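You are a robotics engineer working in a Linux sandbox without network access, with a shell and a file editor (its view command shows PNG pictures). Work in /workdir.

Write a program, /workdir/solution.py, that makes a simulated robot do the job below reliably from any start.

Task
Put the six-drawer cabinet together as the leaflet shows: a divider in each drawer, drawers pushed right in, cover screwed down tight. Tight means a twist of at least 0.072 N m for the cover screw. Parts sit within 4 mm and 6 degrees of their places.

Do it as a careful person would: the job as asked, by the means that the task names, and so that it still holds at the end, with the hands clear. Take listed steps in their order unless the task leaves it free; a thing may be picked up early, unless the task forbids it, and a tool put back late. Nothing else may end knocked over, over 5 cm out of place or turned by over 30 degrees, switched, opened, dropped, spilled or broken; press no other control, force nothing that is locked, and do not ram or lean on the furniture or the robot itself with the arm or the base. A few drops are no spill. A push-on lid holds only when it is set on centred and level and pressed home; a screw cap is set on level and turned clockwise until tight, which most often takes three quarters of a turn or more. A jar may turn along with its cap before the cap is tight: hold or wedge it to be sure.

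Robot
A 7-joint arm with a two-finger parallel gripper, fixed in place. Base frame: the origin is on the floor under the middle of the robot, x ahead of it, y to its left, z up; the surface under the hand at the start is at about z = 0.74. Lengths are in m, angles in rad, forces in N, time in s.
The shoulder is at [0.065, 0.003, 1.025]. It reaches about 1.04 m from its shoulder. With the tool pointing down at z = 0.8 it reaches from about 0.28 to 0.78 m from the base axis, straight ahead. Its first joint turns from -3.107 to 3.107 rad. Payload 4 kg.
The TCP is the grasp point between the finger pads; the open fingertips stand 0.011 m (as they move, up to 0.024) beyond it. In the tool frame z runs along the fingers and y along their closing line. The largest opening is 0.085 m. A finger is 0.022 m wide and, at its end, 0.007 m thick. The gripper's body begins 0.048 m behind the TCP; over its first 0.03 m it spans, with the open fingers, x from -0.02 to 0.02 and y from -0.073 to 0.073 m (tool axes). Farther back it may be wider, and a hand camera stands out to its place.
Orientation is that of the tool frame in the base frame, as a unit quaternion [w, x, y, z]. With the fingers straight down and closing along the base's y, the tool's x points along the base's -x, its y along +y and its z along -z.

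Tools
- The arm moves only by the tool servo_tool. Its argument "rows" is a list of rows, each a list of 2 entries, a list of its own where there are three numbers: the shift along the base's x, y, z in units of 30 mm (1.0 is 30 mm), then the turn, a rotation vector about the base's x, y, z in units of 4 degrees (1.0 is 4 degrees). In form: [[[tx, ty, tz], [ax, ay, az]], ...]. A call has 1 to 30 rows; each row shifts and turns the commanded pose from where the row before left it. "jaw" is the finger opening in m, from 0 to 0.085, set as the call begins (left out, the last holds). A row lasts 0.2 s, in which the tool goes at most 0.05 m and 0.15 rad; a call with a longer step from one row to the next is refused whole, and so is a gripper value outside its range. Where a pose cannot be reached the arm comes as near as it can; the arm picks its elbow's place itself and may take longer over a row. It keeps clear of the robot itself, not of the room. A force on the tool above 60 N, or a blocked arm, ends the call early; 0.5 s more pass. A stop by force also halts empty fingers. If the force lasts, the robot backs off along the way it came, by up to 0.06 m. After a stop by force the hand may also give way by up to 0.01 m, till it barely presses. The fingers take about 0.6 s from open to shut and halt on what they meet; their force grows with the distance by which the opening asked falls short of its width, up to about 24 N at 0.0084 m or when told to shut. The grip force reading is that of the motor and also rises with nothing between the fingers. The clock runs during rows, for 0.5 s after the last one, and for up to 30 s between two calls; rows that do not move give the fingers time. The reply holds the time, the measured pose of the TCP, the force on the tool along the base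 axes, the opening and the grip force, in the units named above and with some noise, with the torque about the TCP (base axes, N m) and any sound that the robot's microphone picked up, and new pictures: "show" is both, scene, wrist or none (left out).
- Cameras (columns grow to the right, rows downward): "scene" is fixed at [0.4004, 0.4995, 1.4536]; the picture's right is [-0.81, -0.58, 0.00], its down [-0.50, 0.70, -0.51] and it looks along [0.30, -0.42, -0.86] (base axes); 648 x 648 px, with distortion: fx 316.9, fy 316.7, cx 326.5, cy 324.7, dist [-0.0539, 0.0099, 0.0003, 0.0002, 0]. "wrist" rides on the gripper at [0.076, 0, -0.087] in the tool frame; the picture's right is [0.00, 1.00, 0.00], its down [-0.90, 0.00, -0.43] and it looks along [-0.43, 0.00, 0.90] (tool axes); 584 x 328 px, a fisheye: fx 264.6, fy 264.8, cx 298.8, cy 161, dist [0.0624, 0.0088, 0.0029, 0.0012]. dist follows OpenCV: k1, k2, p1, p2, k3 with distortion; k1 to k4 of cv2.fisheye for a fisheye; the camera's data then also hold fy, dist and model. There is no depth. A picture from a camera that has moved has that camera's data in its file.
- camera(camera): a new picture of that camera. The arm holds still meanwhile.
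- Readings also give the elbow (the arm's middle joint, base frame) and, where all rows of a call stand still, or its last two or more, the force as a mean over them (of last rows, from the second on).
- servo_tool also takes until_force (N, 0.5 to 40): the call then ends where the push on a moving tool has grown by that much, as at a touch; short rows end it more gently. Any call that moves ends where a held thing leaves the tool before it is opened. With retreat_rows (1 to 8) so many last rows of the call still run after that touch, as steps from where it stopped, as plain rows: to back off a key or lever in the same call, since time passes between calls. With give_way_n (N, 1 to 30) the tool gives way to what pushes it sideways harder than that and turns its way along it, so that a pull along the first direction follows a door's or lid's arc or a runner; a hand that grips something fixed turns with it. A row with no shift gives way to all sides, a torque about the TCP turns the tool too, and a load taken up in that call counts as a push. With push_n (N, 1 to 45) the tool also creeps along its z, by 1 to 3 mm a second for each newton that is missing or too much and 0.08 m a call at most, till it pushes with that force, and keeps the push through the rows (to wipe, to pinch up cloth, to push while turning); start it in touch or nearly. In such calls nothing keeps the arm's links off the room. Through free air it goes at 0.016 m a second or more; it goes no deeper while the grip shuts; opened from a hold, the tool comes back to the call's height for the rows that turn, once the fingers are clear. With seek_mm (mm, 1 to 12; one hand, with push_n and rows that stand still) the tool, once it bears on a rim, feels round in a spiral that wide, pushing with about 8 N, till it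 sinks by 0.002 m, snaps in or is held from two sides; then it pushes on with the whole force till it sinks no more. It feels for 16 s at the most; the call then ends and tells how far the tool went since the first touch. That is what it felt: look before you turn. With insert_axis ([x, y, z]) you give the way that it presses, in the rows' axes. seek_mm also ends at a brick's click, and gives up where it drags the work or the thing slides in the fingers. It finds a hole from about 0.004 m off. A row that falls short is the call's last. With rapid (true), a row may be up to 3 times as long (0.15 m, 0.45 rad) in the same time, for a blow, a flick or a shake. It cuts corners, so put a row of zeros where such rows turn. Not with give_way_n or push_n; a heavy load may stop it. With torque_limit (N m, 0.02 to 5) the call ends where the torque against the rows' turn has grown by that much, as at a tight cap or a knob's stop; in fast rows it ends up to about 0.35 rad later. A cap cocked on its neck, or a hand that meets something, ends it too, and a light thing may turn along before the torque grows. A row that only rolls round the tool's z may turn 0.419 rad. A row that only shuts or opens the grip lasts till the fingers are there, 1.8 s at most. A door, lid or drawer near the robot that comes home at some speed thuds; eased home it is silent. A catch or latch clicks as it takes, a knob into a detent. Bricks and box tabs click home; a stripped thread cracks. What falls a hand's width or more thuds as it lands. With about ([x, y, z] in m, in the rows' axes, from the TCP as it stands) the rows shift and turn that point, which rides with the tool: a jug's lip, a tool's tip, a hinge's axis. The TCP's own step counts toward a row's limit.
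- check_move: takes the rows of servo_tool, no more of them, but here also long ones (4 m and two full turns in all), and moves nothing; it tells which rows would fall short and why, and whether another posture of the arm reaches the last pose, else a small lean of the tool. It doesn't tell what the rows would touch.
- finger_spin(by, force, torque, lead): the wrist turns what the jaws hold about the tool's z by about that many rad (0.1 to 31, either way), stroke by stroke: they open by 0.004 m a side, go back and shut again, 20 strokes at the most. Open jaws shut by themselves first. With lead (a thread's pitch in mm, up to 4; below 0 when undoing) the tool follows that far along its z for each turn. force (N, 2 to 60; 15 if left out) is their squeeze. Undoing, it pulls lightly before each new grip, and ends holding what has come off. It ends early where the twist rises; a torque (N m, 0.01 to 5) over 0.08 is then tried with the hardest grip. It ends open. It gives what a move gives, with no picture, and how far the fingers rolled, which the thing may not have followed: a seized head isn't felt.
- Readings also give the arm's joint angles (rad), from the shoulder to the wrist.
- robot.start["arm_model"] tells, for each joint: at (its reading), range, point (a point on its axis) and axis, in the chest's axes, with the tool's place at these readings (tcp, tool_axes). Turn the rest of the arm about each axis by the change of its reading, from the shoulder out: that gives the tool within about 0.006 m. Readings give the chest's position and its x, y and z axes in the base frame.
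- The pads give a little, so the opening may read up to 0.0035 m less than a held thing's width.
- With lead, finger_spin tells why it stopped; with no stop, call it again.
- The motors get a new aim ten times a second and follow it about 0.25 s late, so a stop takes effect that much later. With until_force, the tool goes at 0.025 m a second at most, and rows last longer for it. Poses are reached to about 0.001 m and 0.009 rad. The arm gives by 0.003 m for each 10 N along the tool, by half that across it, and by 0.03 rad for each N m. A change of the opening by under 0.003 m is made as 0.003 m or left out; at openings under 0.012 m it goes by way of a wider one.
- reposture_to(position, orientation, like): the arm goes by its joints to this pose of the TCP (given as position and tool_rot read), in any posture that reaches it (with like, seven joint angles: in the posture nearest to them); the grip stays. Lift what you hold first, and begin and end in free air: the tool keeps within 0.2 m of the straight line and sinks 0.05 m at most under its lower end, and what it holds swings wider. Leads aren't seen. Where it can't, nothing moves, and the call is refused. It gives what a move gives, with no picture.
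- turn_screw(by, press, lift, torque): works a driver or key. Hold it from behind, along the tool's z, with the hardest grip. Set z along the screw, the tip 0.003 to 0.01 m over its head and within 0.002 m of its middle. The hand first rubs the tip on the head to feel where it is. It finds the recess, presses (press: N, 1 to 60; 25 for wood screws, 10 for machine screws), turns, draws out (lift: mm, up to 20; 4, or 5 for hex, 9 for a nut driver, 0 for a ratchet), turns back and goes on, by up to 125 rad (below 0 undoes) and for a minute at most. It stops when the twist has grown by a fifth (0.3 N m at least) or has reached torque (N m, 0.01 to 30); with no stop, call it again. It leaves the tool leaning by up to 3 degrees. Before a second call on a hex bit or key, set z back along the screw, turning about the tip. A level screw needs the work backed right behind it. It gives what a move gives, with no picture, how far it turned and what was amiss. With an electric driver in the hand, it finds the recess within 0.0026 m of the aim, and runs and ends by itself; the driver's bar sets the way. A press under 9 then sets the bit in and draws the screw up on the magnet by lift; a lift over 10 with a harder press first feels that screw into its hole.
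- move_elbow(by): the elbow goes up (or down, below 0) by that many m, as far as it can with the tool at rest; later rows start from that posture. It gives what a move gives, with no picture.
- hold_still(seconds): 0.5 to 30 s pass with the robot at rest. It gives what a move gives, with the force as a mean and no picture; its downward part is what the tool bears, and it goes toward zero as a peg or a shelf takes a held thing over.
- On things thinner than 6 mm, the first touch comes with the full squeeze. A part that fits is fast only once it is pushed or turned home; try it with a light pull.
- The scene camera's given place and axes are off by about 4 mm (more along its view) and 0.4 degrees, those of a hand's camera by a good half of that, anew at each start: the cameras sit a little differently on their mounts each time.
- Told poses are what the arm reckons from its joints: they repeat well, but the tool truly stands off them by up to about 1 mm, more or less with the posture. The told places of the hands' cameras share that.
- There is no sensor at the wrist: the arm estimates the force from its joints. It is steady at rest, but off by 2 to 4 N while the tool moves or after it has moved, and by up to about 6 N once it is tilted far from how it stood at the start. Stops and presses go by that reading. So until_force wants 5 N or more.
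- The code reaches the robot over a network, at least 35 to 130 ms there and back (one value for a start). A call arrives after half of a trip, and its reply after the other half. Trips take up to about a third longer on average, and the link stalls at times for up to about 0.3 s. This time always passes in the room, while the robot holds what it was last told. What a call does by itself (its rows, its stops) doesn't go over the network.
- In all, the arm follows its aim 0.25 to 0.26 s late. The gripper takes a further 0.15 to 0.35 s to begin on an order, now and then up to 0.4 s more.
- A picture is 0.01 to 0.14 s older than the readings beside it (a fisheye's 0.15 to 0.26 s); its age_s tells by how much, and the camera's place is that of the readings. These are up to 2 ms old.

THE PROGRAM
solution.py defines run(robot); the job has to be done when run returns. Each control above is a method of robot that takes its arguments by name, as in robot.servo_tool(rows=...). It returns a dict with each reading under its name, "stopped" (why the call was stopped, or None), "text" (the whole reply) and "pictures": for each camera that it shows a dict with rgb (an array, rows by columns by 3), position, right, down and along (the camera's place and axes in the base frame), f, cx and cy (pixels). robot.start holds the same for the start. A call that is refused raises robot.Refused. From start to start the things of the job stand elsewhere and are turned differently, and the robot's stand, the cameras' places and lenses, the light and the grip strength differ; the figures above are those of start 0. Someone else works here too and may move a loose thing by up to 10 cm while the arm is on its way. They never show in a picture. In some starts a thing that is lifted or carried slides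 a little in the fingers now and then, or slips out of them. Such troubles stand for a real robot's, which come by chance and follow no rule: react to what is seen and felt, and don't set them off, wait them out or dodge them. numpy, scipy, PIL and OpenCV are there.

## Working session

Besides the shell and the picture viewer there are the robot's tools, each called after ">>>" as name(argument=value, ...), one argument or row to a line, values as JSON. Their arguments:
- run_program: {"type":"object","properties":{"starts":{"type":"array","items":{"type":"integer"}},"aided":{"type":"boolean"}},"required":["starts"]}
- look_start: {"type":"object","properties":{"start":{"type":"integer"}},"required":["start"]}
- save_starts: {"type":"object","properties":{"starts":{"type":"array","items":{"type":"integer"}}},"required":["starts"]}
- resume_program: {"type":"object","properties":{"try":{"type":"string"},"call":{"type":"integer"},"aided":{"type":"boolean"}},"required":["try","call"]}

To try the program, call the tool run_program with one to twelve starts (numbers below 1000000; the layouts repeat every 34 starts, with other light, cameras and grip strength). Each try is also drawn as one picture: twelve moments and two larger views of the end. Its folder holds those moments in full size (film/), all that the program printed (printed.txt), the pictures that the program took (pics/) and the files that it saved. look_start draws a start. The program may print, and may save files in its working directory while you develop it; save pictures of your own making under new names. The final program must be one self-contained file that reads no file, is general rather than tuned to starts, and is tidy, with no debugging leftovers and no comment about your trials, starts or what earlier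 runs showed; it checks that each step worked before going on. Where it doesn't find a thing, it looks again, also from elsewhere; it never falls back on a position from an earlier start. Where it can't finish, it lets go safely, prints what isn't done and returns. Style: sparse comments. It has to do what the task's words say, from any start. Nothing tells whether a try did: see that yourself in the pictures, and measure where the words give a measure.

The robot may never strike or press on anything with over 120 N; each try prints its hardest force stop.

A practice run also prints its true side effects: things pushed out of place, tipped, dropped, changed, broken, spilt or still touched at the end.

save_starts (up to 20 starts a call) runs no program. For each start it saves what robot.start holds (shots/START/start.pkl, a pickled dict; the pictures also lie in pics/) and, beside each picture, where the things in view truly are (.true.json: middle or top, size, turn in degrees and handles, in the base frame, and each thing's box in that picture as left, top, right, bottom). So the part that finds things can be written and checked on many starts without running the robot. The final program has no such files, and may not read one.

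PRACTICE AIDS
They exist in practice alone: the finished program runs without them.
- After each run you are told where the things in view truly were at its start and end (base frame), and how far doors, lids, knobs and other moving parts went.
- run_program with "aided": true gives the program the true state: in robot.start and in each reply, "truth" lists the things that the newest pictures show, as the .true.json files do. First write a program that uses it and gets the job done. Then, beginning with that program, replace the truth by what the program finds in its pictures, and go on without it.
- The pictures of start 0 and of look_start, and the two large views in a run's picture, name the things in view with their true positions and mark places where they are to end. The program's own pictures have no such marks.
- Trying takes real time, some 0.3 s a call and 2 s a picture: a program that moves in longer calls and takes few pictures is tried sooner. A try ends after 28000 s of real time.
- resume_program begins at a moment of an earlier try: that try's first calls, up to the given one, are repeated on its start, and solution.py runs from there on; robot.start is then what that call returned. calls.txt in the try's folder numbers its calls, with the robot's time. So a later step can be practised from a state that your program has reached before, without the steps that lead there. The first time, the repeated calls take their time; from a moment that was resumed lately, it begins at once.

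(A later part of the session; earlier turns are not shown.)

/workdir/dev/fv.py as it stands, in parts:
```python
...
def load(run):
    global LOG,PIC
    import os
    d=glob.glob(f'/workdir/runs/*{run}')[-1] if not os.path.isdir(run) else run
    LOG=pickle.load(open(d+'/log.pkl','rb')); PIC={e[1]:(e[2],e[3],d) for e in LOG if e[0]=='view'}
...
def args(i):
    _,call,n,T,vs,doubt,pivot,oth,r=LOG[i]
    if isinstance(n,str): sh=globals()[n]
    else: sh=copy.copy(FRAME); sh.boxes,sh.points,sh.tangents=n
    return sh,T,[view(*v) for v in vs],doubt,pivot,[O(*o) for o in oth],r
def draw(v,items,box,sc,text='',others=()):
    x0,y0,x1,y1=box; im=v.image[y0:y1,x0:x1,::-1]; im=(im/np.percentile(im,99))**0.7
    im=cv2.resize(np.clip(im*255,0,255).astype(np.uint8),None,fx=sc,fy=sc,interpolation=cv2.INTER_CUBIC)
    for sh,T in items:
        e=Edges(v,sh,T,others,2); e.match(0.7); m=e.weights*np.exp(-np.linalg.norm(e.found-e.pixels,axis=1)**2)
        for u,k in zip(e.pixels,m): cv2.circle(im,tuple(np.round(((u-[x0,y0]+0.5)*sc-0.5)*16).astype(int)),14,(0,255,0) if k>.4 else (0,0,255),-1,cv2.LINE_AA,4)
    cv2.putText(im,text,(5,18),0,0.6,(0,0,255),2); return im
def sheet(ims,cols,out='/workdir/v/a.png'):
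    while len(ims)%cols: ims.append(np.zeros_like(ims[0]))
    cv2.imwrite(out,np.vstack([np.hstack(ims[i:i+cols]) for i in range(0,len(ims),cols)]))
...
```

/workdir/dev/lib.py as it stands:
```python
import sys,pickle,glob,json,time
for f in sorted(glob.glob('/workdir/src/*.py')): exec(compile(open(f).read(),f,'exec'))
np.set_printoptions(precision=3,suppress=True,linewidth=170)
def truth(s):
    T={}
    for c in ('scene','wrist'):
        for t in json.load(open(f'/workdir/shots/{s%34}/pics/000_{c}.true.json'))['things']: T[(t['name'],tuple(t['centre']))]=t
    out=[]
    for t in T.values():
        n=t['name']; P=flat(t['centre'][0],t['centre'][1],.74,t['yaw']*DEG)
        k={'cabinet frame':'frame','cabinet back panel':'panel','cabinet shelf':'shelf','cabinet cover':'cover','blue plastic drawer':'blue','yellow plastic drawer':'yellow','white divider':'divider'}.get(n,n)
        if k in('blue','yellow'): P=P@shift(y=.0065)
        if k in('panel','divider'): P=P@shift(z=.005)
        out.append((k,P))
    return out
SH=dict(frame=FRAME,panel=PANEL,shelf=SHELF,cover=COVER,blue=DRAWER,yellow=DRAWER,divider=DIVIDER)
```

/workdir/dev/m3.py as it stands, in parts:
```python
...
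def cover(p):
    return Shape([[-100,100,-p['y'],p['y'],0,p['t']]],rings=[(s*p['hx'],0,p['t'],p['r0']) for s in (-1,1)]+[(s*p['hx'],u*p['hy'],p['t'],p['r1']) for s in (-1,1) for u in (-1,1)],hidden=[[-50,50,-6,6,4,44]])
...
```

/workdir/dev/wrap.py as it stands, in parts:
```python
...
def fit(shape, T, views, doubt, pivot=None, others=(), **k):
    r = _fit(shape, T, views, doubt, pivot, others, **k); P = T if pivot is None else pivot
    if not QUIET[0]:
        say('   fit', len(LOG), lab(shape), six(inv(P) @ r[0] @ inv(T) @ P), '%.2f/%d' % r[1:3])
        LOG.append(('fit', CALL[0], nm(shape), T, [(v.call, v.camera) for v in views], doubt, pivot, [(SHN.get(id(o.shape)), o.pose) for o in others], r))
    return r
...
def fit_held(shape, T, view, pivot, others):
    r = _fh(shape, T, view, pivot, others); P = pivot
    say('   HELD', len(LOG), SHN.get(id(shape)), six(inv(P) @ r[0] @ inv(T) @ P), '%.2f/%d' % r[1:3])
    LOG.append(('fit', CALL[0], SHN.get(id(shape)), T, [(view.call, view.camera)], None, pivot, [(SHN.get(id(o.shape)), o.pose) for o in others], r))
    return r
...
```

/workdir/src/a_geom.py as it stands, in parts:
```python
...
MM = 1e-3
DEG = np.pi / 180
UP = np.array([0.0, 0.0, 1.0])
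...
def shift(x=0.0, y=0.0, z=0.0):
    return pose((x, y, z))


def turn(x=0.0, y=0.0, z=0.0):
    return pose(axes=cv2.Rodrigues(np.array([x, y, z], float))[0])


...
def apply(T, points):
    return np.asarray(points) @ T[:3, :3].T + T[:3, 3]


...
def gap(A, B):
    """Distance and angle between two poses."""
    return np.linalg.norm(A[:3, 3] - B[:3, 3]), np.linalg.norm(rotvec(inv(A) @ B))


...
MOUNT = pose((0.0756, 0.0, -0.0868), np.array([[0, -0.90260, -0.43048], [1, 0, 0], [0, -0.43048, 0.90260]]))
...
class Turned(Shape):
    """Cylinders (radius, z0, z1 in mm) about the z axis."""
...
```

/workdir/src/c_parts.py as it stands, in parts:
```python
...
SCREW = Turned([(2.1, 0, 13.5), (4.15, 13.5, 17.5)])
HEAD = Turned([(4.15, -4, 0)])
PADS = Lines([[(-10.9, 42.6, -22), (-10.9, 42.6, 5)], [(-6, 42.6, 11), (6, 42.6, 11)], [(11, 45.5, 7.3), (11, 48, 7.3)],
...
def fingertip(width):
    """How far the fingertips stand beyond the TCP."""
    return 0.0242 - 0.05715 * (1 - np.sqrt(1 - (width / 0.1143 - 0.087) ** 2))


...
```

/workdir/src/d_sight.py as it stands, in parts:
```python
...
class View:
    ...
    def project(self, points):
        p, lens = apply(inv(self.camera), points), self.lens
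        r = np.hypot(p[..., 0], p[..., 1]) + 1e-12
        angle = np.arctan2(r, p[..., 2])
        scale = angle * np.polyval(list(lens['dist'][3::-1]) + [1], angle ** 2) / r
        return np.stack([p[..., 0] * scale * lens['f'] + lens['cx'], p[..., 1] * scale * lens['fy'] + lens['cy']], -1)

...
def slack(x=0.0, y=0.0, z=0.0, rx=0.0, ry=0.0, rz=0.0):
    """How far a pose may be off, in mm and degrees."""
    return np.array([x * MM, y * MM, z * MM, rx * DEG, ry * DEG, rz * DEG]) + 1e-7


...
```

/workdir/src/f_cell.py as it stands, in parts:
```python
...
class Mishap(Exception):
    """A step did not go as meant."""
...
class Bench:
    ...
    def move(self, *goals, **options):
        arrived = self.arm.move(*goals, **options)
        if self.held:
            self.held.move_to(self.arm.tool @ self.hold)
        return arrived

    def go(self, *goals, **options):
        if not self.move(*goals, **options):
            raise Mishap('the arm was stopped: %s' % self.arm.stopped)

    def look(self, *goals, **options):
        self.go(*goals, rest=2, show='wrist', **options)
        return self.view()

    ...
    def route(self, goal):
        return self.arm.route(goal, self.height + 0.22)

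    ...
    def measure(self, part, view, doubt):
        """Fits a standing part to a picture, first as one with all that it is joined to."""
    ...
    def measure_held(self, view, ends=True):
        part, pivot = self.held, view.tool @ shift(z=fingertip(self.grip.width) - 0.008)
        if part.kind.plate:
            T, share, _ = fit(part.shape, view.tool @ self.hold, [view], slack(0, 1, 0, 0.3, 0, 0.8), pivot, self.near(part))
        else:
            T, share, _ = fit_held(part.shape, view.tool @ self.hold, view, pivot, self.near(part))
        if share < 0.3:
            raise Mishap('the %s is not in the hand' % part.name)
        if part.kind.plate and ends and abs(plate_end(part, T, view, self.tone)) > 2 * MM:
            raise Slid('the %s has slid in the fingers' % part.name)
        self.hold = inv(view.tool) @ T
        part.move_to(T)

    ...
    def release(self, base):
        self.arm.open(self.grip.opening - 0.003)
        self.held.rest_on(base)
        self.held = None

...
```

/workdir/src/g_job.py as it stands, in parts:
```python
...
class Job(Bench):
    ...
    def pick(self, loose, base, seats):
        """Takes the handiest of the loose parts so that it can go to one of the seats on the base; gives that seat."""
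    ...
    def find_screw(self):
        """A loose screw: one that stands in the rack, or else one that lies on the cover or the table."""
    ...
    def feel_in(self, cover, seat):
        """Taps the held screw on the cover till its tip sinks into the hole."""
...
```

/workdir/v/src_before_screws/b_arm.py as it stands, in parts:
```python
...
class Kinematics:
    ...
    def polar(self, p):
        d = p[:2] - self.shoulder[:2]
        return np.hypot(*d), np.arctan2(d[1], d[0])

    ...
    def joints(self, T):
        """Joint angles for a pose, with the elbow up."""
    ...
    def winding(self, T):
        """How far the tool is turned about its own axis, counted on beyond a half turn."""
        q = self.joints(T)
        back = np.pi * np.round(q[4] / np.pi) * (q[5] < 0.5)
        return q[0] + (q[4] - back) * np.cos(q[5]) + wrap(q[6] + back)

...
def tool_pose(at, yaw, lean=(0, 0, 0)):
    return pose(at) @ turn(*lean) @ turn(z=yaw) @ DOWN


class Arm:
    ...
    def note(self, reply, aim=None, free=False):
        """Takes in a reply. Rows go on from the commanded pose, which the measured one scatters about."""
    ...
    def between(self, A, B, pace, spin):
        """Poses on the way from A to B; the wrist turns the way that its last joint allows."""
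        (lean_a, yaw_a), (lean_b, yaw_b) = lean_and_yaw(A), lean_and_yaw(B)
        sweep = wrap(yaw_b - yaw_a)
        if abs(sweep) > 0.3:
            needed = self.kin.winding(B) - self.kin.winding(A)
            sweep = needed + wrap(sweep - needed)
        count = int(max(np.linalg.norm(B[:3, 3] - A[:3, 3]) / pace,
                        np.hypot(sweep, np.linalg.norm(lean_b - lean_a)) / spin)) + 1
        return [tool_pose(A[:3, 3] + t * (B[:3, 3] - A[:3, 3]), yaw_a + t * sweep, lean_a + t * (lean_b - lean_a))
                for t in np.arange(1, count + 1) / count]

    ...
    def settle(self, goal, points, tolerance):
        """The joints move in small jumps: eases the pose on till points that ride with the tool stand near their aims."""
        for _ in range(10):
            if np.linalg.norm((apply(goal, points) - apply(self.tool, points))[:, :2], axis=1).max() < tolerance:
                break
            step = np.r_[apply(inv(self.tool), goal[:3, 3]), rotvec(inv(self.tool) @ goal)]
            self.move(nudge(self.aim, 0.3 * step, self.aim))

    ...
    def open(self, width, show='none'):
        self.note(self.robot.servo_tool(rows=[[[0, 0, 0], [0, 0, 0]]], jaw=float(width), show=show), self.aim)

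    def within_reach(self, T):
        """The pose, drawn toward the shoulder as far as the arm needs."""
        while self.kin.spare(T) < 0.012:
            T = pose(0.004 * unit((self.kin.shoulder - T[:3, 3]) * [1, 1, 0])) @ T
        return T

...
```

```bash
cd /workdir && cat src/g_job.py; cat build.sh; cat dev/wrap.py; cat dev/m8.py; cat dev/s.sh
```

```text
# ---------------------------------------------------------------- the job

class Job(Bench):
    def persist(self, step, *args):
        """Tries a step until it works, putting things right after each mishap."""
        trouble = None
        for _ in range(8):
            try:
                if trouble:
                    self.recover(trouble)
                return step(*args)
            except (Mishap, self.robot.Refused) as mishap:
                trouble = mishap
        raise trouble

    def recover(self, trouble):
        if self.held and self.arm.width > self.grip.width / 2:
            self.put_back()
        self.held = None
        if not isinstance(trouble, Slid):
            self.parts = [part for part in self.parts if part.shape is not SCREW or part.fitted]
            self.survey()

    def roomy(self, place, spare):
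        """Whether the arm reaches all over the frame at this place."""
        points = apply(place, np.array([(-94, 0, 160), (94, 0, 160), (-57, -54, 145), (57, -54, 145), (-22, 52, 175), (22, 52, 175)]) * MM)
        return all(self.arm.kin.spare(tool_pose(p, 0)) > spare and self.arm.kin.polar(p)[0] > 0.24 + spare for p in points)

    def pick(self, loose, base, seats):
        """Takes the handiest of the loose parts so that it can go to one of the seats on the base; gives that seat."""
        ways = self.ways_to(loose[0], [base.pose @ seat for seat in seats])
        ways = [(cost, grip, inv(base.pose) @ end) for cost, grip, end in ways]
        cost, grip, seat, part = min(((*self.choose(part, part.pose, ways), part) for part in loose),
                                     key=lambda option: (option[0], self.arm.kin.polar(option[3].centre)[0]))
        if cost > 3:
            if part.shape is not SCREW:
                self.survey()
            least = min(way[0] for way in ways if way[1].suits(part.kind.stances[0], 0))
            self.fetch(part, lambda place: 3 * (self.choose(part, place, ways)[0] - least))
            cost, grip, seat = self.choose(part, part.pose, ways)
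            if cost > 3:
                raise Mishap('the %s cannot be taken' % part.name)
        self.take(part, grip)
        return seat

    def install(self, key, name, base, meant, depth, push=0):
        for part in self.named(name):
            if part.fitted == key:
                return part
        loose = [part for part in self.named(name) if not part.fitted]
        if not loose or base not in self.parts:
            raise Mishap('no %s is to be seen' % (base.name if loose else name))
        if not self.frame.load and not self.roomy(self.frame.pose, 0.012):
            self.fetch(self.frame, lambda place: 0 if self.roomy(place, 0.025) else np.inf)
        seat = self.pick(loose, base, [meant] + [meant @ ABOUT] * KINDS[name].even)
        part = self.held
        self.insert(base, seat, depth)
        if push:
            self.move(self.tool_for(base.pose @ shift(y=push, z=0.0005) @ seat), pace=0.002, rest=1, until_force=6)
        self.release(base)
        part.fitted = key
        part.pose = base.pose @ shift(y=push) @ meant
        view = self.look(shift(z=0.05) @ self.arm.aim, pace=0.015)
        self.measure(base, view, slack(2, 2, 0.5, rz=1.5))
        self.refine(part, view, slack(1.5, 3, 0, rz=1.5))
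        return part

    def row(self, name, base, y, floor):
        drawers = [self.persist(self.install, '%s %d' % (name, i), name, base, shift(x, y - 0.0042, floor), 0.034, 0.0042)
                   for i, x in enumerate(BAYS, 1)]
        for drawer in drawers:
            self.persist(self.install, 'divider in ' + drawer.fitted, 'divider', drawer, shift(z=0.0033), 0.0287)

    def find_screw(self):
        """A loose screw: one that stands in the rack, or else one that lies on the cover or the table."""
        for rack in self.named('rack'):
            views = self.eyes_on(apply(rack.pose, (0, 0.127, 0.02)), 0.18)
            self.measure(rack, views[-1], slack(5, 5, 0.5, rz=3))
            for x in (-0.018, 0.018):
                T, share, _ = fit(SCREW, rack.pose @ shift(x, 0.127, 0.0062), views, slack(1.5, 1.5, 0))
                top = apply(T, [(0.002 * np.cos(a), 0.002 * np.sin(a), 0.0175) for a in range(6)])
                if share > 0.35 and np.mean([view.colours(top, self.tone) != COLOURS.index('wood') for view in views]) > 0.7:
                    return Part('screw', T, rack)
        self.survey()
        taken = np.any([footprint(part.shape, part.pose, 0.003) for part in self.parts], 0)
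        for spot in self.plan.specks('table', 0, taken)[:8]:
            views = self.eyes_on(spot, 0.17)
            T, match = lying_screw(views, spot)
            if match > 0.7 and fit(SCREW, T, views, slack(1, 1, 0, rz=3), pose(spot), self.parts)[1] > 0.35:
                return Part('screw', T)
        raise Mishap('no screw is to be seen')

    def feel_in(self, cover, seat):
        """Taps the held screw on the cover till its tip sinks into the hole."""
        def over(rise, x=0.0, y=0.0):
            return self.tool_for(cover.pose @ shift(x, y, rise) @ seat)

        screw = self.held
        view = self.look(*self.route(over(0.03)))
        self.measure_held(view)
        self.measure(cover, view, slack(5, 5, 0.5, rz=3))
        # The first tap, beside the hole, tells how far the tip stands out.
        offsets = [(0, 7), (0, 0), (0, 0)] + [0.4 * np.sqrt(i) * np.array([np.cos(2.4 * i), np.sin(2.4 * i)]) for i in range(16)]
        rise = 0.006
        for tap, (x, y) in enumerate(np.array(offsets) * MM):
            aim = over(rise, x, y) if rise > 0 else over(rise, x / 2, y / 2)
            self.go(shift(z=max(0, aim[2, 3] - self.arm.aim[2, 3])) @ self.arm.aim, aim, pace=0.005)
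            if tap:
                self.arm.settle(aim, [self.hold[:3, 3]], 0.3 * MM)
            self.move(shift(z=-rise - 0.0085) @ self.arm.aim, pace=0.001, until_force=5)
            sunk = (cover.pose @ seat)[2, 3] - screw.pose[2, 3]
            if self.arm.width < self.grip.width / 2 or not tap and abs(sunk) > 0.005:
                raise Mishap('the screw has shifted in the fingers')
            if sunk > 0.0053:
                return
            # Part way down, the tip stands on the frame beside the thread.
            rise = -0.0025 if tap and sunk > 0.0028 else 0.0016
            if rise > 0:
                view = self.look()
                self.measure(cover, view, slack(2, 2, 0.3, rz=1))
                sight = screw.pose[:3, 3] - view.camera[:3, 3]
                T = pose(sight * sunk / sight[2]) @ screw.pose
                T, share, _ = fit(SCREW, T, [view], slack(2.5, 1, 0, 1.5, 5), flat(*T[:3, 3], np.arctan2(sight[1], sight[0])))
                if share < 0.3:
                    raise Mishap('the screw has shifted in the fingers')
                self.hold = inv(view.tool) @ T
        raise Mishap('the screw does not go in')

    def head_height(self, cover, hole):
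        """How high a screw's head tops the cover at this hole, seen from two sides; None if there is none."""
        yaw = np.pi + self.arm.kin.polar(apply(cover.pose, hole[:3, 3]))[1]
        views = []
        for swing in (-80, 80):
            view = self.look(self.arm.within_reach(tool_pose(apply(cover.pose, hole[:3, 3]) + 0.045 * UP, yaw + swing * DEG)), jaw=0.03)
            self.measure(cover, view, slack(3, 3, 0.3, rz=1.5))
            view.camera = inv(cover.pose @ hole) @ view.camera
            view.tool = inv(cover.pose @ hole) @ view.tool
            views.append(view)
        T, share, _ = fit(HEAD, shift(z=0.008), views, slack(1.5, 1.5, 5.5))
        return T[2, 3] if share > 0.4 else None

    def spin(self, cover, hole, rise, **how):
        """Turns the screw with the fingertips so high over the cover; tells whether its twist stopped them."""
        at = apply(cover.pose, hole[:3, 3])
        goal = tool_pose(at + (rise + fingertip(0.0085)) * UP, np.pi + self.arm.kin.polar(at)[1] - 60 * DEG)
        self.go(shift(z=0.012) @ goal, jaw=0.02)
        self.go(shift(z=0.002) @ goal, pace=0.003, until_force=8)
        self.arm.settle(shift(z=0.002) @ goal, [fingertip(0.0085) * UP], 0.35 * MM)
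        self.move(shift(z=goal[2, 3] - self.arm.tool[2, 3]) @ self.arm.aim, pace=0.001, until_force=6)
        stop = self.arm.note(self.robot.finger_spin(**how))['stopped'] or ''
        self.go(shift(z=0.015) @ self.arm.aim, pace=0.008, jaw=0.02)
        if 'nothing' in stop:
            raise Mishap('the screw is gone')
        return 'twist' in stop or 'too hard' in stop

    def screw_in(self, cover, hole):
        key = 'screw at %+.0f mm' % (hole[0, 3] / MM)
        if not any(part.fitted == key for part in self.parts):
            screw = self.find_screw()
            self.parts.append(screw)
            self.feel_in(cover, self.pick([screw], cover, [hole @ turn(z=yaw * DEG) for yaw in range(0, 360, 20)]))
            self.release(cover)
            screw.fitted, screw.pose = key, cover.pose @ hole @ shift(z=-0.009)
            self.go(shift(z=0.02) @ self.arm.aim, pace=0.008)
        self.go(*self.route(tool_pose(apply(cover.pose, hole[:3, 3]) + 0.045 * UP, np.pi))) if self.arm.tool[2, 3] > cover.centre[2] + 0.1 else None
        firm = 0
        for _ in range(10):
            height = self.head_height(cover, hole)
            if height is None:
                raise Mishap('no screw stands in the hole')
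            if height > 0.0065:
                self.spin(cover, hole, height - 0.0055, by=22, lead=0.7, torque=0.1)
            elif self.spin(cover, hole, 0.0005, by=25 if not firm else 5, lead=0.05, torque=0.12) or firm:
                firm += height < 0.0048
            if firm == 2:
                return
        raise Mishap('the screw does not get tight')

    def assemble(self):
        self.persist(self.install, 'back panel', 'back panel', self.frame, shift(0, 0.0515, 0.0156), 0.0724)
        self.row('blue drawer', self.frame, -0.0003, 0.0156)
        shelf = self.persist(self.install, 'shelf', 'shelf', self.frame, shift(0, -0.0025, 0.0498), 0.0382)
        self.row('yellow drawer', shelf, -0.0003 - (inv(self.frame.pose) @ shelf.pose)[1, 3], 0.0035)
        cover = self.persist(self.install, 'cover', 'cover', self.frame, shift(z=0.086), 0.004)
        holes = [shift(x, 0, 0.007) for x in (-0.094, 0.094)]
        for hole in sorted(holes, key=lambda hole: -self.arm.kin.polar((cover.pose @ hole)[:3, 3])[0]):
            self.persist(self.screw_in, cover, hole)


def run(robot):
    job = Job(robot)
    job.survey()
    job.assemble()
#!/bin/bash
# build.sh final | dev [extra.py]
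cd /workdir
if [ "$1" = final ]; then cat src/*.py > solution.py; else (cat src/*.py; echo "VERBOSE = ${V:-0}"; cat dev/wrap.py $2) > solution.py; fi
python -c "import ast;ast.parse(open('solution.py').read())" && wc -l solution.py


# ---- dev logging
import pickle, traceback, time
LOG = []; LINES = []; CALL = [0]; TRUTH = [None]; NOW = [0]
def say(*a): LINES.append('%4d %5.0f ' % (CALL[0], NOW[0]) + ' '.join(str(x) for x in a))
def six(D): return '(%.1f %.1f %.1f | %.1f %.1f %.1f)' % (*(D[:3, 3] * 1e3), *(rotvec(D) / DEG))
SHN = {id(v): k for k, v in list(globals().items()) if isinstance(v, Shape)}
class Spy:
    def __init__(s, r): s.r = r; s.start = r.start; s.Refused = r.Refused
    def __getattr__(s, n):
        f = getattr(s.r, n)
        def g(**k):
            try: rep = f(**k)
            except s.Refused as e: say('REFUSED', n, str(e)[:200]); raise
            CALL[0] += 1; NOW[0] = rep.get('time', NOW[0])
            if rep.get('truth'): TRUTH[0] = rep['truth']; LOG.append(('truth', CALL[0], rep['truth']))
            for p in (rep.get('pictures') or {}).values(): p['call'] = CALL[0]
            extra = [l for l in rep.get('text', '').split('\n') if not l.startswith(('time', 'position', 'tool_rot', 'force:', 'torque:', 'width', 'grasp_force', 'joint angles', 'elbow', 'chest', 'truth', 'pictures', 'picture', 'mean force', 'joints allow')) and l.strip()]
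            if rep.get('stopped') or extra: say('  !', n, (rep.get('stopped') or '')[:110], '|'.join(extra)[:330])
            LOG.append(('call', CALL[0], n, k, {a: b for a, b in rep.items() if a not in ('pictures', 'truth', 'text')}))
            return rep
        return g
_View = View.__init__
def _vi(s, picture, *a, **k):
    _View(s, picture, *a, **k); s.call = picture.get('call', 0)
    LOG.append(('view', s.call, {a: b for a, b in picture.items() if a != 'rgb'}, s.width))
View.__init__ = _vi
_fit = fit; QUIET = [0]
def nm(sh): return SHN.get(id(sh)) or (sh.boxes, sh.points, sh.tangents)
def lab(sh): return SHN.get(id(sh), 'whole%d' % len(sh.boxes))
def fit(shape, T, views, doubt, pivot=None, others=(), **k):
    r = _fit(shape, T, views, doubt, pivot, others, **k); P = T if pivot is None else pivot
    if not QUIET[0]:
        say('   fit', len(LOG), lab(shape), six(inv(P) @ r[0] @ inv(T) @ P), '%.2f/%d' % r[1:3])
        LOG.append(('fit', CALL[0], nm(shape), T, [(v.call, v.camera) for v in views], doubt, pivot, [(SHN.get(id(o.shape)), o.pose) for o in others], r))
    return r
def quiet(f):
    def g(*a, **k):
        QUIET[0] += 1
        try: return f(*a, **k)
        finally: QUIET[0] -= 1
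    return g
_fh = quiet(fit_held)
def fit_held(shape, T, view, pivot, others):
    r = _fh(shape, T, view, pivot, others); P = pivot
    say('   HELD', len(LOG), SHN.get(id(shape)), six(inv(P) @ r[0] @ inv(T) @ P), '%.2f/%d' % r[1:3])
    LOG.append(('fit', CALL[0], SHN.get(id(shape)), T, [(view.call, view.camera)], None, pivot, [(SHN.get(id(o.shape)), o.pose) for o in others], r))
    return r
_pe = plate_end
def plate_end(*a):
    r = _pe(*a); say('   end %.1f' % (r * 1e3)); return r
_cal = quiet(calibrate)
def calibrate(*a):
    r = _cal(*a); say('calibrate', six(inv(MOUNT) @ r[0]), round(r[1], 4)); return r
_facing = facing
def facing(shape, *a):
    r = _facing(shape, *a)
    if not QUIET[0]: say('   facing', SHN.get(id(shape)), round(r, 2))
    return r
_find = quiet(Bench.find)
def _c(s, part, *a):
    r = _find(s, part, *a); T = part.pose; FOUND.append('%s %.2f(%.0f,%.0f,%.0f)' % (part.name[:5], r, T[0, 3] * 1e3, T[1, 3] * 1e3, yaw_of(T) / DEG)); return r
Bench.find = _c; FOUND = []
_sv = Bench.survey
def _s(s, *a):
    try: return _sv(s, *a)
    finally: say('found', ' '.join(FOUND)); FOUND.clear()
Bench.survey = _s
_move = Arm.move
def _m(s, *g, **k):
    r = _move(s, *g, **k)
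    if g and VERBOSE: say('   mv', 'err', six(inv(pose(g[-1][:3, 3])) @ s.tool @ inv(pose(axes=g[-1][:3, :3]))), 'z%.1f' % (s.tool[2, 3] * 1e3 - 740), 'F', s.force.round(1).tolist(), 'w%.1f' % (s.width * 1e3), 'q%.1f %.1f' % (s.joints[2], s.joints[6]))
    return r
Arm.move = _m
_settle = Arm.settle
def _st(s, goal, points, tol):
    global VERBOSE
    c, v, VERBOSE = CALL[0], VERBOSE, 0; e = lambda: np.linalg.norm((apply(goal, points) - apply(s.tool, points))[:, :2], axis=1).max() * 1e3
    a = e(); r = _settle(s, goal, points, tol); VERBOSE = v; say('   settle %.2f -> %.2f in %d' % (a, e(), CALL[0] - c)); return r
Arm.settle = _st
def trace(cls, n):
    f = getattr(cls, n)
    def g(s, *a, **k):
        say(n, *[x.name if isinstance(x, Part) else x if isinstance(x, str) else 'lean%d w%.0f' % (x.lean, x.width * 1e3) if isinstance(x, Grip) else '' for x in a])
        try: r = f(s, *a, **k)
        except Mishap as e: say('  MISHAP in', n, e); raise
        if n == 'install' and isinstance(r, Part): say('  => ', r.name, six(inv(s.frame.pose) @ r.pose))
        return r
    setattr(cls, n, g)
for n in ('scan', 'take', 'insert', 'release', 'install', 'fetch', 'put_back', 'relocate', 'recover', 'set_down', 'screw_in', 'tighten', 'shift_frame', 'mend', 'find_screw', 'feel_in'):
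    if hasattr(Job, n): trace(Job, n)
_hh = Job.head_height
def _h(s, *a):
    r = _hh(s, *a); say('head', r and round(r * 1e3, 1)); return r
Job.head_height = _h
_ls = lying_screw
def lying_screw(*a):
    r = _ls(*a); say('   lying', apply(r[0], SCREW.centre)[:2].round(4).tolist(), round(np.arctan2(r[0][1, 2], r[0][0, 2]) / DEG), round(float(r[1]), 2)); return r
_sp = Plan.specks
def _k(s, *a):
    r = _sp(s, *a); say('specks', [(round(float(s.clarity[round(p[0] / CELL), round((p[1] + .75) / CELL)]), 1), *p[:2].round(3).tolist()) for p in r[:8]]); return r
Plan.specks = _k
def snap(J):
    al = list(dict.fromkeys(J.kit + J.parts))
    return dict(mount=J.mount, height=J.height, tone=J.tone, worked=J.worked, clutter=np.float16(J.clutter.data),
                parts=[(p.name, p.pose, al.index(p.base) if p.base else -1, p.fitted, p in J.parts) for p in al])
def unsnap(robot, S):
    J = Job(robot); J.mount, J.height, J.tone, J.worked, J.clutter = S['mount'], S['height'], S['tone'], S['worked'], cKDTree(np.float64(S['clutter']))
    al = J.kit + [Part(p[0]) for p in S['parts'][len(J.kit):]]
    for p, (n, T, b, f, k) in zip(al, S['parts']): p.pose, p.fitted = T, f; p.rest_on(al[b] if b >= 0 else None)
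    J.parts = [p for p, r in zip(al, S['parts']) if r[4]]; return J
_ps = Job.persist
def _p(s, *a):
    if s.clutter is not None and not s.held: LOG.append(('snap', CALL[0], snap(s)))
    return _ps(s, *a)
Job.persist = _p
_run = run
def run(robot):
    t = time.process_time()
    try: (MAIN if 'MAIN' in globals() else _run)(Spy(robot))
    except Exception: say('END', ' '.join(traceback.format_exc().split())[-500:]); print(LINES[-1][-70:])
    say('cpu', round(time.process_time() - t))
    open('log.txt', 'w').write('\n'.join(LINES) + '\n'); pickle.dump(LOG, open('log.pkl', 'wb'))
def MAIN(robot):
    J=Job(robot); J.survey()
    cover=J.persist(J.install,'cover','cover',J.frame,shift(z=0.086),0.004)
    holes = [shift(x, 0, 0.007) for x in (-0.094, 0.094)]
    for hole in sorted(holes, key=lambda hole: -J.arm.kin.polar((cover.pose @ hole)[:3, 3])[0]):
        LOG.append(('snap', CALL[0], snap(J))); J.screw_in(cover, hole)
#!/bin/bash
# short summary of runs
for d in "$@"; do for r in /workdir/runs/$d; do echo "== $(basename $r)"; grep -E "${G:-MISHAP|  !|REFUSED|Error|Mishap:|fetch|cpu}" $r/log.txt | grep -vE 'MISHAP in (install|fetch)' | cut -c1-${W:-130} | head -${N:-14}; done; done
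```

View /workdir/start0/pics/000_scene.png

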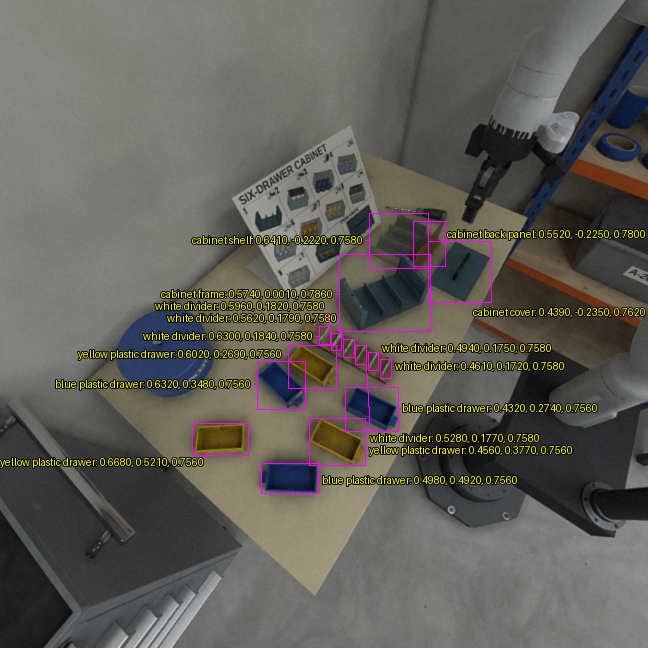

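```bash
cd /workdir && ls runs; cat dev/fv.py dev/q10.py; G='head|spin|MISHAP|screw_in|feel_in|END' N=70 W=220 dev/s.sh '024*'
```

```text
002_start1
004_start0
005_start0
006_start0
006_start1
006_start2
006_start3
006_start4
006_start5
007_start2
008_start2
009_start0
010_start0
010_start2
011_start0
011_start1
012_start0
013_start0
014_start0
015_start0
016_start0
017_start0
018_start0
019_start0
020_start0
021_start0
022_start0
022_start1
023_start0
024_start0
024_start1
# fv.py run scale cols box(x0,y0,x1,y1|auto|full) idx...   overlay logged fits (cN = plain picture of call N)
exec(open('/workdir/dev/lib.py').read())
def load(run):
    global LOG,PIC
    import os
    d=glob.glob(f'/workdir/runs/*{run}')[-1] if not os.path.isdir(run) else run
    LOG=pickle.load(open(d+'/log.pkl','rb')); PIC={e[1]:(e[2],e[3],d) for e in LOG if e[0]=='view'}
def view(call,cam=None):
    p,w,d=PIC[call]; p=dict(p); f=sorted(glob.glob(d+'/pics/*_wrist.png')); calls=sorted(PIC)
    best=[x for x in f if np.allclose(json.load(open(x[:-3]+'json'))['position'],p['position'],atol=6e-5)] if len(f)!=len(calls)+1 else [f[calls.index(call)+1]]
    p['rgb']=cv2.imread(best[0])[:,:,::-1].copy(); v=View(p,w,MOUNT); v.call=call
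    if cam is not None: v.camera=cam
    return v
class O:
    def __init__(s,n,T): s.shape=globals()[n]; s.pose=T
def args(i):
    _,call,n,T,vs,doubt,pivot,oth,r=LOG[i]
    if isinstance(n,str): sh=globals()[n]
    else: sh=copy.copy(FRAME); sh.boxes,sh.points,sh.tangents=n
    return sh,T,[view(*v) for v in vs],doubt,pivot,[O(*o) for o in oth],r
def draw(v,items,box,sc,text='',others=()):
    x0,y0,x1,y1=box; im=v.image[y0:y1,x0:x1,::-1]; im=(im/np.percentile(im,99))**0.7
    im=cv2.resize(np.clip(im*255,0,255).astype(np.uint8),None,fx=sc,fy=sc,interpolation=cv2.INTER_CUBIC)
    for sh,T in items:
        e=Edges(v,sh,T,others,2); e.match(0.7); m=e.weights*np.exp(-np.linalg.norm(e.found-e.pixels,axis=1)**2)
        for u,k in zip(e.pixels,m): cv2.circle(im,tuple(np.round(((u-[x0,y0]+0.5)*sc-0.5)*16).astype(int)),14,(0,255,0) if k>.4 else (0,0,255),-1,cv2.LINE_AA,4)
    cv2.putText(im,text,(5,18),0,0.6,(0,0,255),2); return im
def sheet(ims,cols,out='/workdir/v/a.png'):
    while len(ims)%cols: ims.append(np.zeros_like(ims[0]))
    cv2.imwrite(out,np.vstack([np.hstack(ims[i:i+cols]) for i in range(0,len(ims),cols)]))
if __name__=='__main__' and sys.argv[0].endswith('fv.py'):
    load(sys.argv[1]); sc=float(sys.argv[2]); box=(0,0,584,328) if sys.argv[4]=='full' else tuple(map(int,sys.argv[4].split(','))); ims=[]
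    for a in sys.argv[5:]:
        if a[0]=='c': ims.append(draw(view(int(a[1:])),[],box,sc,a))
        else:
            A=[args(int(i)) for i in a.split('+')]; ims.append(draw(A[0][2][0],[(q[0],q[6][0]) for q in A],box,sc,a,A[0][5] if len(A)==1 else ()))
    sheet(ims,int(sys.argv[3]))
exec(open('/workdir/dev/fv.py').read())
ims=[]
def add(i,raw=False):
    sh,T,V,doubt,piv,oth,r=args(i)
    for v in V:
        u=v.project(apply(r[0],sh.centre)).round().astype(int); box=(u[0]-20,u[1]-22,u[0]+20,u[1]+22)
        ims.append(draw(v,[(sh,r[0])],box,7,str(i)))
load('024_start0'); add(260); add(165); add(179)
load('024_start1'); add(268); add(233); add(245)
sheet(ims,4)
== 024_start0
  40   106 screw_in cover 
  51   142 feel_in cover 
  97   206 head 6.2
 104   290   ! finger_spin  fingers rolled: 14.835|strokes: 8
 106   294   MISHAP in screw_in the arm was stopped: it fell short
 106   294 END y('head', r and round(r * 1e3, 1)); return r File "solution.py", line 1337, in head_height view = self.look(self.arm.within_reach(tool_pose(apply(cover.pose, hole[:3, 3]) + 0.045 * UP, yaw + swing * DEG)),
== 024_start1
  35    98 screw_in cover 
  80   245 feel_in cover 
  92   274 head 7.3
  97   344   ! finger_spin  fingers rolled: 15.01|strokes: 6
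  99   347   MISHAP in screw_in the arm was stopped: it fell short
  99   347 END y('head', r and round(r * 1e3, 1)); return r File "solution.py", line 1337, in head_height view = self.look(self.arm.within_reach(tool_pose(apply(cover.pose, hole[:3, 3]) + 0.045 * UP, yaw + swing * DEG)),
```

```bash
cd /workdir && cat dev/lib.py | head -40; cat > dev/q11.py <<'E'
exec(open('/workdir/dev/fv.py').read())
class Rings:
    def __init__(s, radii):
        t=np.arange(24)*np.pi/12
        s.points=np.concatenate([np.c_[r*np.cos(t),r*np.sin(t),0*t] for r in radii])*MM
        s.tangents=np.concatenate([np.c_[-r*np.sin(t),r*np.cos(t),0*t] for r in radii])*MM
    def outline(s,eye): return s.points,s.tangents
ims=[]
for run,i in (('024_start0',260),('024_start1',268)):
    load(run); sh,T,V,doubt,piv,oth,r=args(i)
    for v in V: v.tool=v.camera@inv(MOUNT)
    for radii in ([4.15],[4.15,2.3],[4.15,2.6],[4.0,2.3]):
        R=Rings(radii)
        print(run,radii,[ (round(x[0][2,3]*1e3,1),round(x[1],2)) for x in [fit(R,shift(z=z*MM),V,slack(1.2,1.2,1.5)) for z in (4,6,8,10)]], fit(R,shift(z=8*MM),V,slack(1.5,1.5,5.5))[0][:3,3].round(4))
    R=Rings([4.15,2.3]); T=fit(R,shift(z=8*MM),V,slack(1.5,1.5,5.5))[0]
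    for v in V:
        u=v.project(T[:3,3]).round().astype(int); ims.append(draw(v,[(R,T)],(u[0]-20,u[1]-22,u[0]+20,u[1]+22),7))
sheet(ims,4)
E
python dev/q11.py
```

```text
import sys,pickle,glob,json,time
for f in sorted(glob.glob('/workdir/src/*.py')): exec(compile(open(f).read(),f,'exec'))
np.set_printoptions(precision=3,suppress=True,linewidth=170)
def truth(s):
    T={}
    for c in ('scene','wrist'):
        for t in json.load(open(f'/workdir/shots/{s%34}/pics/000_{c}.true.json'))['things']: T[(t['name'],tuple(t['centre']))]=t
    out=[]
    for t in T.values():
        n=t['name']; P=flat(t['centre'][0],t['centre'][1],.74,t['yaw']*DEG)
        k={'cabinet frame':'frame','cabinet back panel':'panel','cabinet shelf':'shelf','cabinet cover':'cover','blue plastic drawer':'blue','yellow plastic drawer':'yellow','white divider':'divider'}.get(n,n)
        if k in('blue','yellow'): P=P@shift(y=.0065)
        if k in('panel','divider'): P=P@shift(z=.005)
        out.append((k,P))
    return out
SH=dict(frame=FRAME,panel=PANEL,shelf=SHELF,cover=COVER,blue=DRAWER,yellow=DRAWER,divider=DIVIDER)
024_start0 [4.15] [(np.float64(4.5), np.float64(0.56)), (np.float64(7.9), np.float64(0.82)), (np.float64(8.0), np.float64(0.82)), (np.float64(8.1), np.float64(0.81))] [ 0.    -0.001  0.008]
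024_start0 [4.15, 2.3] [(np.float64(5.7), np.float64(0.55)), (np.float64(7.8), np.float64(0.75)), (np.float64(7.9), np.float64(0.76)), (np.float64(9.4), np.float64(0.67))] [ 0.    -0.001  0.008]
024_start0 [4.15, 2.6] [(np.float64(5.2), np.float64(0.51)), (np.float64(7.9), np.float64(0.79)), (np.float64(8.0), np.float64(0.79)), (np.float64(8.1), np.float64(0.79))] [ 0.    -0.001  0.008]
024_start0 [4.0, 2.3] [(np.float64(6.0), np.float64(0.6)), (np.float64(7.8), np.float64(0.76)), (np.float64(7.9), np.float64(0.76)), (np.float64(9.4), np.float64(0.71))] [ 0.    -0.001  0.008]
024_start1 [4.15] [(np.float64(4.3), np.float64(0.68)), (np.float64(7.2), np.float64(0.82)), (np.float64(7.5), np.float64(0.82)), (np.float64(7.8), np.float64(0.8))] [-0.    -0.     0.007]
024_start1 [4.15, 2.3] [(np.float64(4.1), np.float64(0.62)), (np.float64(7.4), np.float64(0.75)), (np.float64(7.6), np.float64(0.75)), (np.float64(9.3), np.float64(0.73))] [ 0.    -0.     0.007]
024_start1 [4.15, 2.6] [(np.float64(4.4), np.float64(0.67)), (np.float64(7.6), np.float64(0.77)), (np.float64(7.8), np.float64(0.76)), (np.float64(8.0), np.float64(0.74))] [-0.    -0.     0.008]
024_start1 [4.0, 2.3] [(np.float64(5.5), np.float64(0.68)), (np.float64(7.6), np.float64(0.73)), (np.float64(7.7), np.float64(0.73)), (np.float64(9.3), np.float64(0.73))] [ 0.    -0.     0.008]
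```

```bash
cd /workdir && python - <<'E'
import re
def sub(f,a,b):
    s=open(f).read(); assert s.count(a)==1,(f,a,s.count(a)); open(f,'w').write(s.replace(a,b))
sub('src/c_parts.py',"HEAD = Turned([(4.15, -4, 0)])","HEAD = Turned([(4.15, 0, 0)])")
sub('src/b_arm.py',"""            needed = self.kin.winding(B) - self.kin.winding(A)
""","""            needed = self.kin.winding(B) - self.kin.winding(A)
            if gap(A, self.aim)[1] < DEG:
                needed -= 2 * np.pi * np.round((self.joints[6] - self.kin.joints(A)[6]) / (2 * np.pi))
""")
s=open('src/g_job.py').read()
a=s.index("    def head_height"); b=s.index("    def assemble")
s=s[:a]+'''    def over_hole(self, cover, hole, rise, swing):
        at = apply(cover.pose, hole[:3, 3])
        return tool_pose(at + rise * UP, np.pi + self.arm.kin.polar(at)[1] + swing * DEG)

    def head_height(self, cover, hole):
        """How high a screw's head tops the cover at this hole, seen from two sides."""
        views = []
        for swing in (80, -80):
            goal = self.arm.within_reach(self.over_hole(cover, hole, 0.045, swing))
            view = self.look(*(self.route(goal) if gap(goal, self.arm.aim)[0] > 0.05 else [goal]), jaw=0.03)
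            self.measure(cover, view, slack(3, 3, 0.3, rz=1.5))
            view.camera, view.tool = inv(cover.pose @ hole) @ view.camera, inv(cover.pose @ hole) @ view.tool
            views.append(view)
        T, share, _ = fit(HEAD, shift(z=0.007), views, slack(1.5, 1.5, 5))
        if share < 0.45:
            raise Mishap('no screw stands in the hole')
        return T[2, 3]

    def spin(self, cover, hole, rise, **how):
        """Turns the screw with the fingertips so high over the cover; tells whether its twist stopped them."""
        goal = self.over_hole(cover, hole, rise + fingertip(0.0085), -60)
        self.go(shift(z=0.012) @ goal, jaw=0.02)
        self.go(shift(z=0.002) @ goal, pace=0.003, until_force=8)
        self.arm.settle(shift(z=0.002) @ goal, [fingertip(0.0085) * UP], 0.35 * MM)
        self.move(shift(z=goal[2, 3] - self.arm.tool[2, 3]) @ self.arm.aim, pace=0.001, until_force=6)
        stop = self.arm.note(self.robot.finger_spin(**how))['stopped'] or ''
        self.go(shift(z=0.015) @ self.arm.aim, pace=0.008, jaw=0.02)
        if 'nothing' in stop:
            raise Mishap('no screw stands in the hole')
        return 'twist' in stop or 'too hard' in stop

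    def tighten(self, cover, hole):
        """Spins the screw down till its head bears on the cover and the hardest grip has twice failed to turn it on."""
        firm = 0
        for _ in range(14):
            height = self.head_height(cover, hole)
            if height > 0.0065:
                self.spin(cover, hole, height - 0.005, by=15, lead=0.7, torque=0.1)
            elif self.spin(cover, hole, 0.0005, by=5 if firm else 15, lead=0.05, torque=0.12) or firm:
                firm += height < 0.005
            if firm == 2:
                return
        raise Mishap('the screw does not get tight')

    def screw_in(self, cover, hole):
        key = 'screw at %+.0f mm' % (hole[0, 3] / MM)
        if not any(part.fitted == key for part in self.parts):
            screw = self.find_screw()
            self.parts.append(screw)
            self.feel_in(cover, self.pick([screw], cover, [hole @ turn(z=yaw * DEG) for yaw in range(0, 360, 20)]))
            self.release(cover)
            screw.fitted, screw.pose = key, cover.pose @ hole @ shift(z=-0.009)
            self.go(shift(z=0.02) @ self.arm.aim, pace=0.008)
        self.tighten(cover, hole)

'''+s[b:]
open('src/g_job.py','w').write(s)
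sub('src/g_job.py',"""            if rise > 0:
                view""","""            if rise > 0 and (not tap or abs(sunk) > 0.001):
                view""")
sub('src/f_cell.py',"""        else:
            T, share, _ = fit_held(""","""        elif part.shape is SCREW:
            T, share, _ = fit(SCREW, view.tool @ self.hold, [view], slack(1.5, 0.7, 0.5, 1.5, 3), pivot)
        else:
            T, share, _ = fit_held(""")
E
V=0 ./build.sh dev
```

```text
1530 solution.py
```

>>> run_program(
  starts=[0,3],
  aided=true,
)

```text
start 0: the program ran to its end; ended at 2038 s after 742 calls; force stops 0; side effects: none; picture: runs/025_start0/film.png
truly, at the start (base frame, m): cabinet frame middle [0.574, 0.001, 0.786], turned -119.0 degrees; cabinet back panel middle [0.552, -0.225, 0.78], turned -92.0 degrees; cabinet shelf middle [0.641, -0.222, 0.758], turned -89.0 degrees; blue plastic drawer middle [0.432, 0.274, 0.756], turned -82.0 degrees; white divider middle [0.461, 0.172, 0.758], turned -86.0 degrees; blue plastic drawer middle [0.498, 0.492, 0.756], turned 124.0 degrees; white divider middle [0.494, 0.175, 0.758], turned -86.0 degrees; blue plastic drawer middle [0.632, 0.348, 0.756], turned -98.0 degrees; white divider middle [0.528, 0.177, 0.758], turned -86.0 degrees; yellow plastic drawer middle [0.456, 0.377, 0.756], turned -81.0 degrees; white divider middle [0.562, 0.179, 0.758], turned -86.0 degrees; yellow plastic drawer middle [0.602, 0.269, 0.756], turned -88.0 degrees; white divider middle [0.596, 0.182, 0.758], turned -86.0 degrees; yellow plastic drawer middle [0.668, 0.521, 0.756], turned 130.0 degrees; white divider middle [0.63, 0.184, 0.758], turned -86.0 degrees; cabinet cover middle [0.439, -0.235, 0.762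], turned -90.0 degrees
truly, at the end (base frame, m): cabinet frame middle [0.575, 0.001, 0.786], turned -119.0 degrees; cabinet back panel middle [0.62, -0.024, 0.791], turned 61.0 degrees; cabinet shelf middle [0.574, 0.002, 0.808], turned 61.0 degrees; blue plastic drawer middle [0.596, 0.054, 0.772], turned -118.0 degrees; blue plastic drawer middle [0.541, -0.045, 0.772], turned -119.0 degrees; blue plastic drawer middle [0.569, 0.005, 0.772], turned -119.0 degrees; yellow plastic drawer middle [0.569, 0.005, 0.81], turned -119.0 degrees; yellow plastic drawer middle [0.596, 0.054, 0.81], turned -119.0 degrees; yellow plastic drawer middle [0.542, -0.044, 0.81], turned -119.0 degrees; cabinet cover middle [0.575, 0.001, 0.848], turned 61.0 degrees; cover screw middle [0.753, 0.197, 0.743], turned -177.0 degrees; cover screw middle [0.62, 0.083, 0.827], turned -84.0 degrees; slotted divider block middle [0.566, 0.18, 0.747], turned -86.0 degrees; leaflet middle [0.847, -0.074, 0.873], turned -96.0 degrees; lid middle [0.9, 0.45, 0.828], turned -84.0 degrees; biscuit tin middle [0.9, 0.45, 0.782], turned -84.0 degrees
part.name) <run_path>.Mishap: the screw cannot be brought within reach

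start 3: the program ran to its end; ended at 1025 s after 470 calls; force stops 0; side effects: none; picture: runs/025_start3/film.png
truly, at the start (base frame, m): cabinet frame middle [0.633, -0.05, 0.786], turned -139.0 degrees; cabinet back panel middle [0.647, -0.285, 0.78], turned -90.0 degrees; cabinet shelf middle [0.78, -0.269, 0.758], turned -5.0 degrees; blue plastic drawer middle [0.538, 0.228, 0.756], turned -89.0 degrees; white divider middle [0.511, 0.125, 0.758], turned -87.0 degrees; blue plastic drawer middle [0.576, 0.427, 0.756], turned 164.0 degrees; white divider middle [0.545, 0.127, 0.758], turned -87.0 degrees; blue plastic drawer middle [0.816, 0.307, 0.756], turned -98.0 degrees; white divider middle [0.579, 0.129, 0.758], turned -87.0 degrees; yellow plastic drawer middle [0.571, 0.305, 0.756], turned -84.0 degrees; white divider middle [0.613, 0.131, 0.758], turned -87.0 degrees; yellow plastic drawer middle [0.738, 0.216, 0.756], turned -93.0 degrees; white divider middle [0.647, 0.133, 0.758], turned -87.0 degrees; yellow plastic drawer middle [0.765, 0.465, 0.756], turned 108.0 degrees; white divider middle [0.681, 0.135, 0.758], turned -87.0 degrees; cabinet cover middle [0.551, -0.284, 0.762], turned -89.0 degrees
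truly, at the end (base frame, m): cabinet frame middle [0.633, -0.05, 0.786], turned -139.0 degrees; cabinet back panel middle [0.668, -0.089, 0.791], turned 41.0 degrees; cabinet shelf middle [0.632, -0.047, 0.808], turned 41.0 degrees; blue plastic drawer middle [0.672, -0.007, 0.772], turned -139.0 degrees; blue plastic drawer middle [0.63, -0.044, 0.772], turned -139.0 degrees; blue plastic drawer middle [0.586, -0.081, 0.772], turned -139.0 degrees; yellow plastic drawer middle [0.629, -0.043, 0.81], turned -139.0 degrees; white divider middle [0.612, 0.135, 0.759], turned -87.0 degrees; yellow plastic drawer middle [0.673, -0.006, 0.81], turned -139.0 degrees; white divider middle [0.678, -0.011, 0.811], turned 41.0 degrees; yellow plastic drawer middle [0.587, -0.081, 0.81], turned -139.0 degrees; white divider middle [0.633, -0.047, 0.812], turned -139.0 degrees; cabinet cover middle [0.551, -0.284, 0.762], turned -89.0 degrees; cover screw middle [0.724, 0.12, 0.754], turned -87.0 degrees; slotted panel block middle [0.648, -0.285, 0.75], turned -90.0 degrees
.name if loose else name)) <run_path>.Mishap: no divider is to be seen
```

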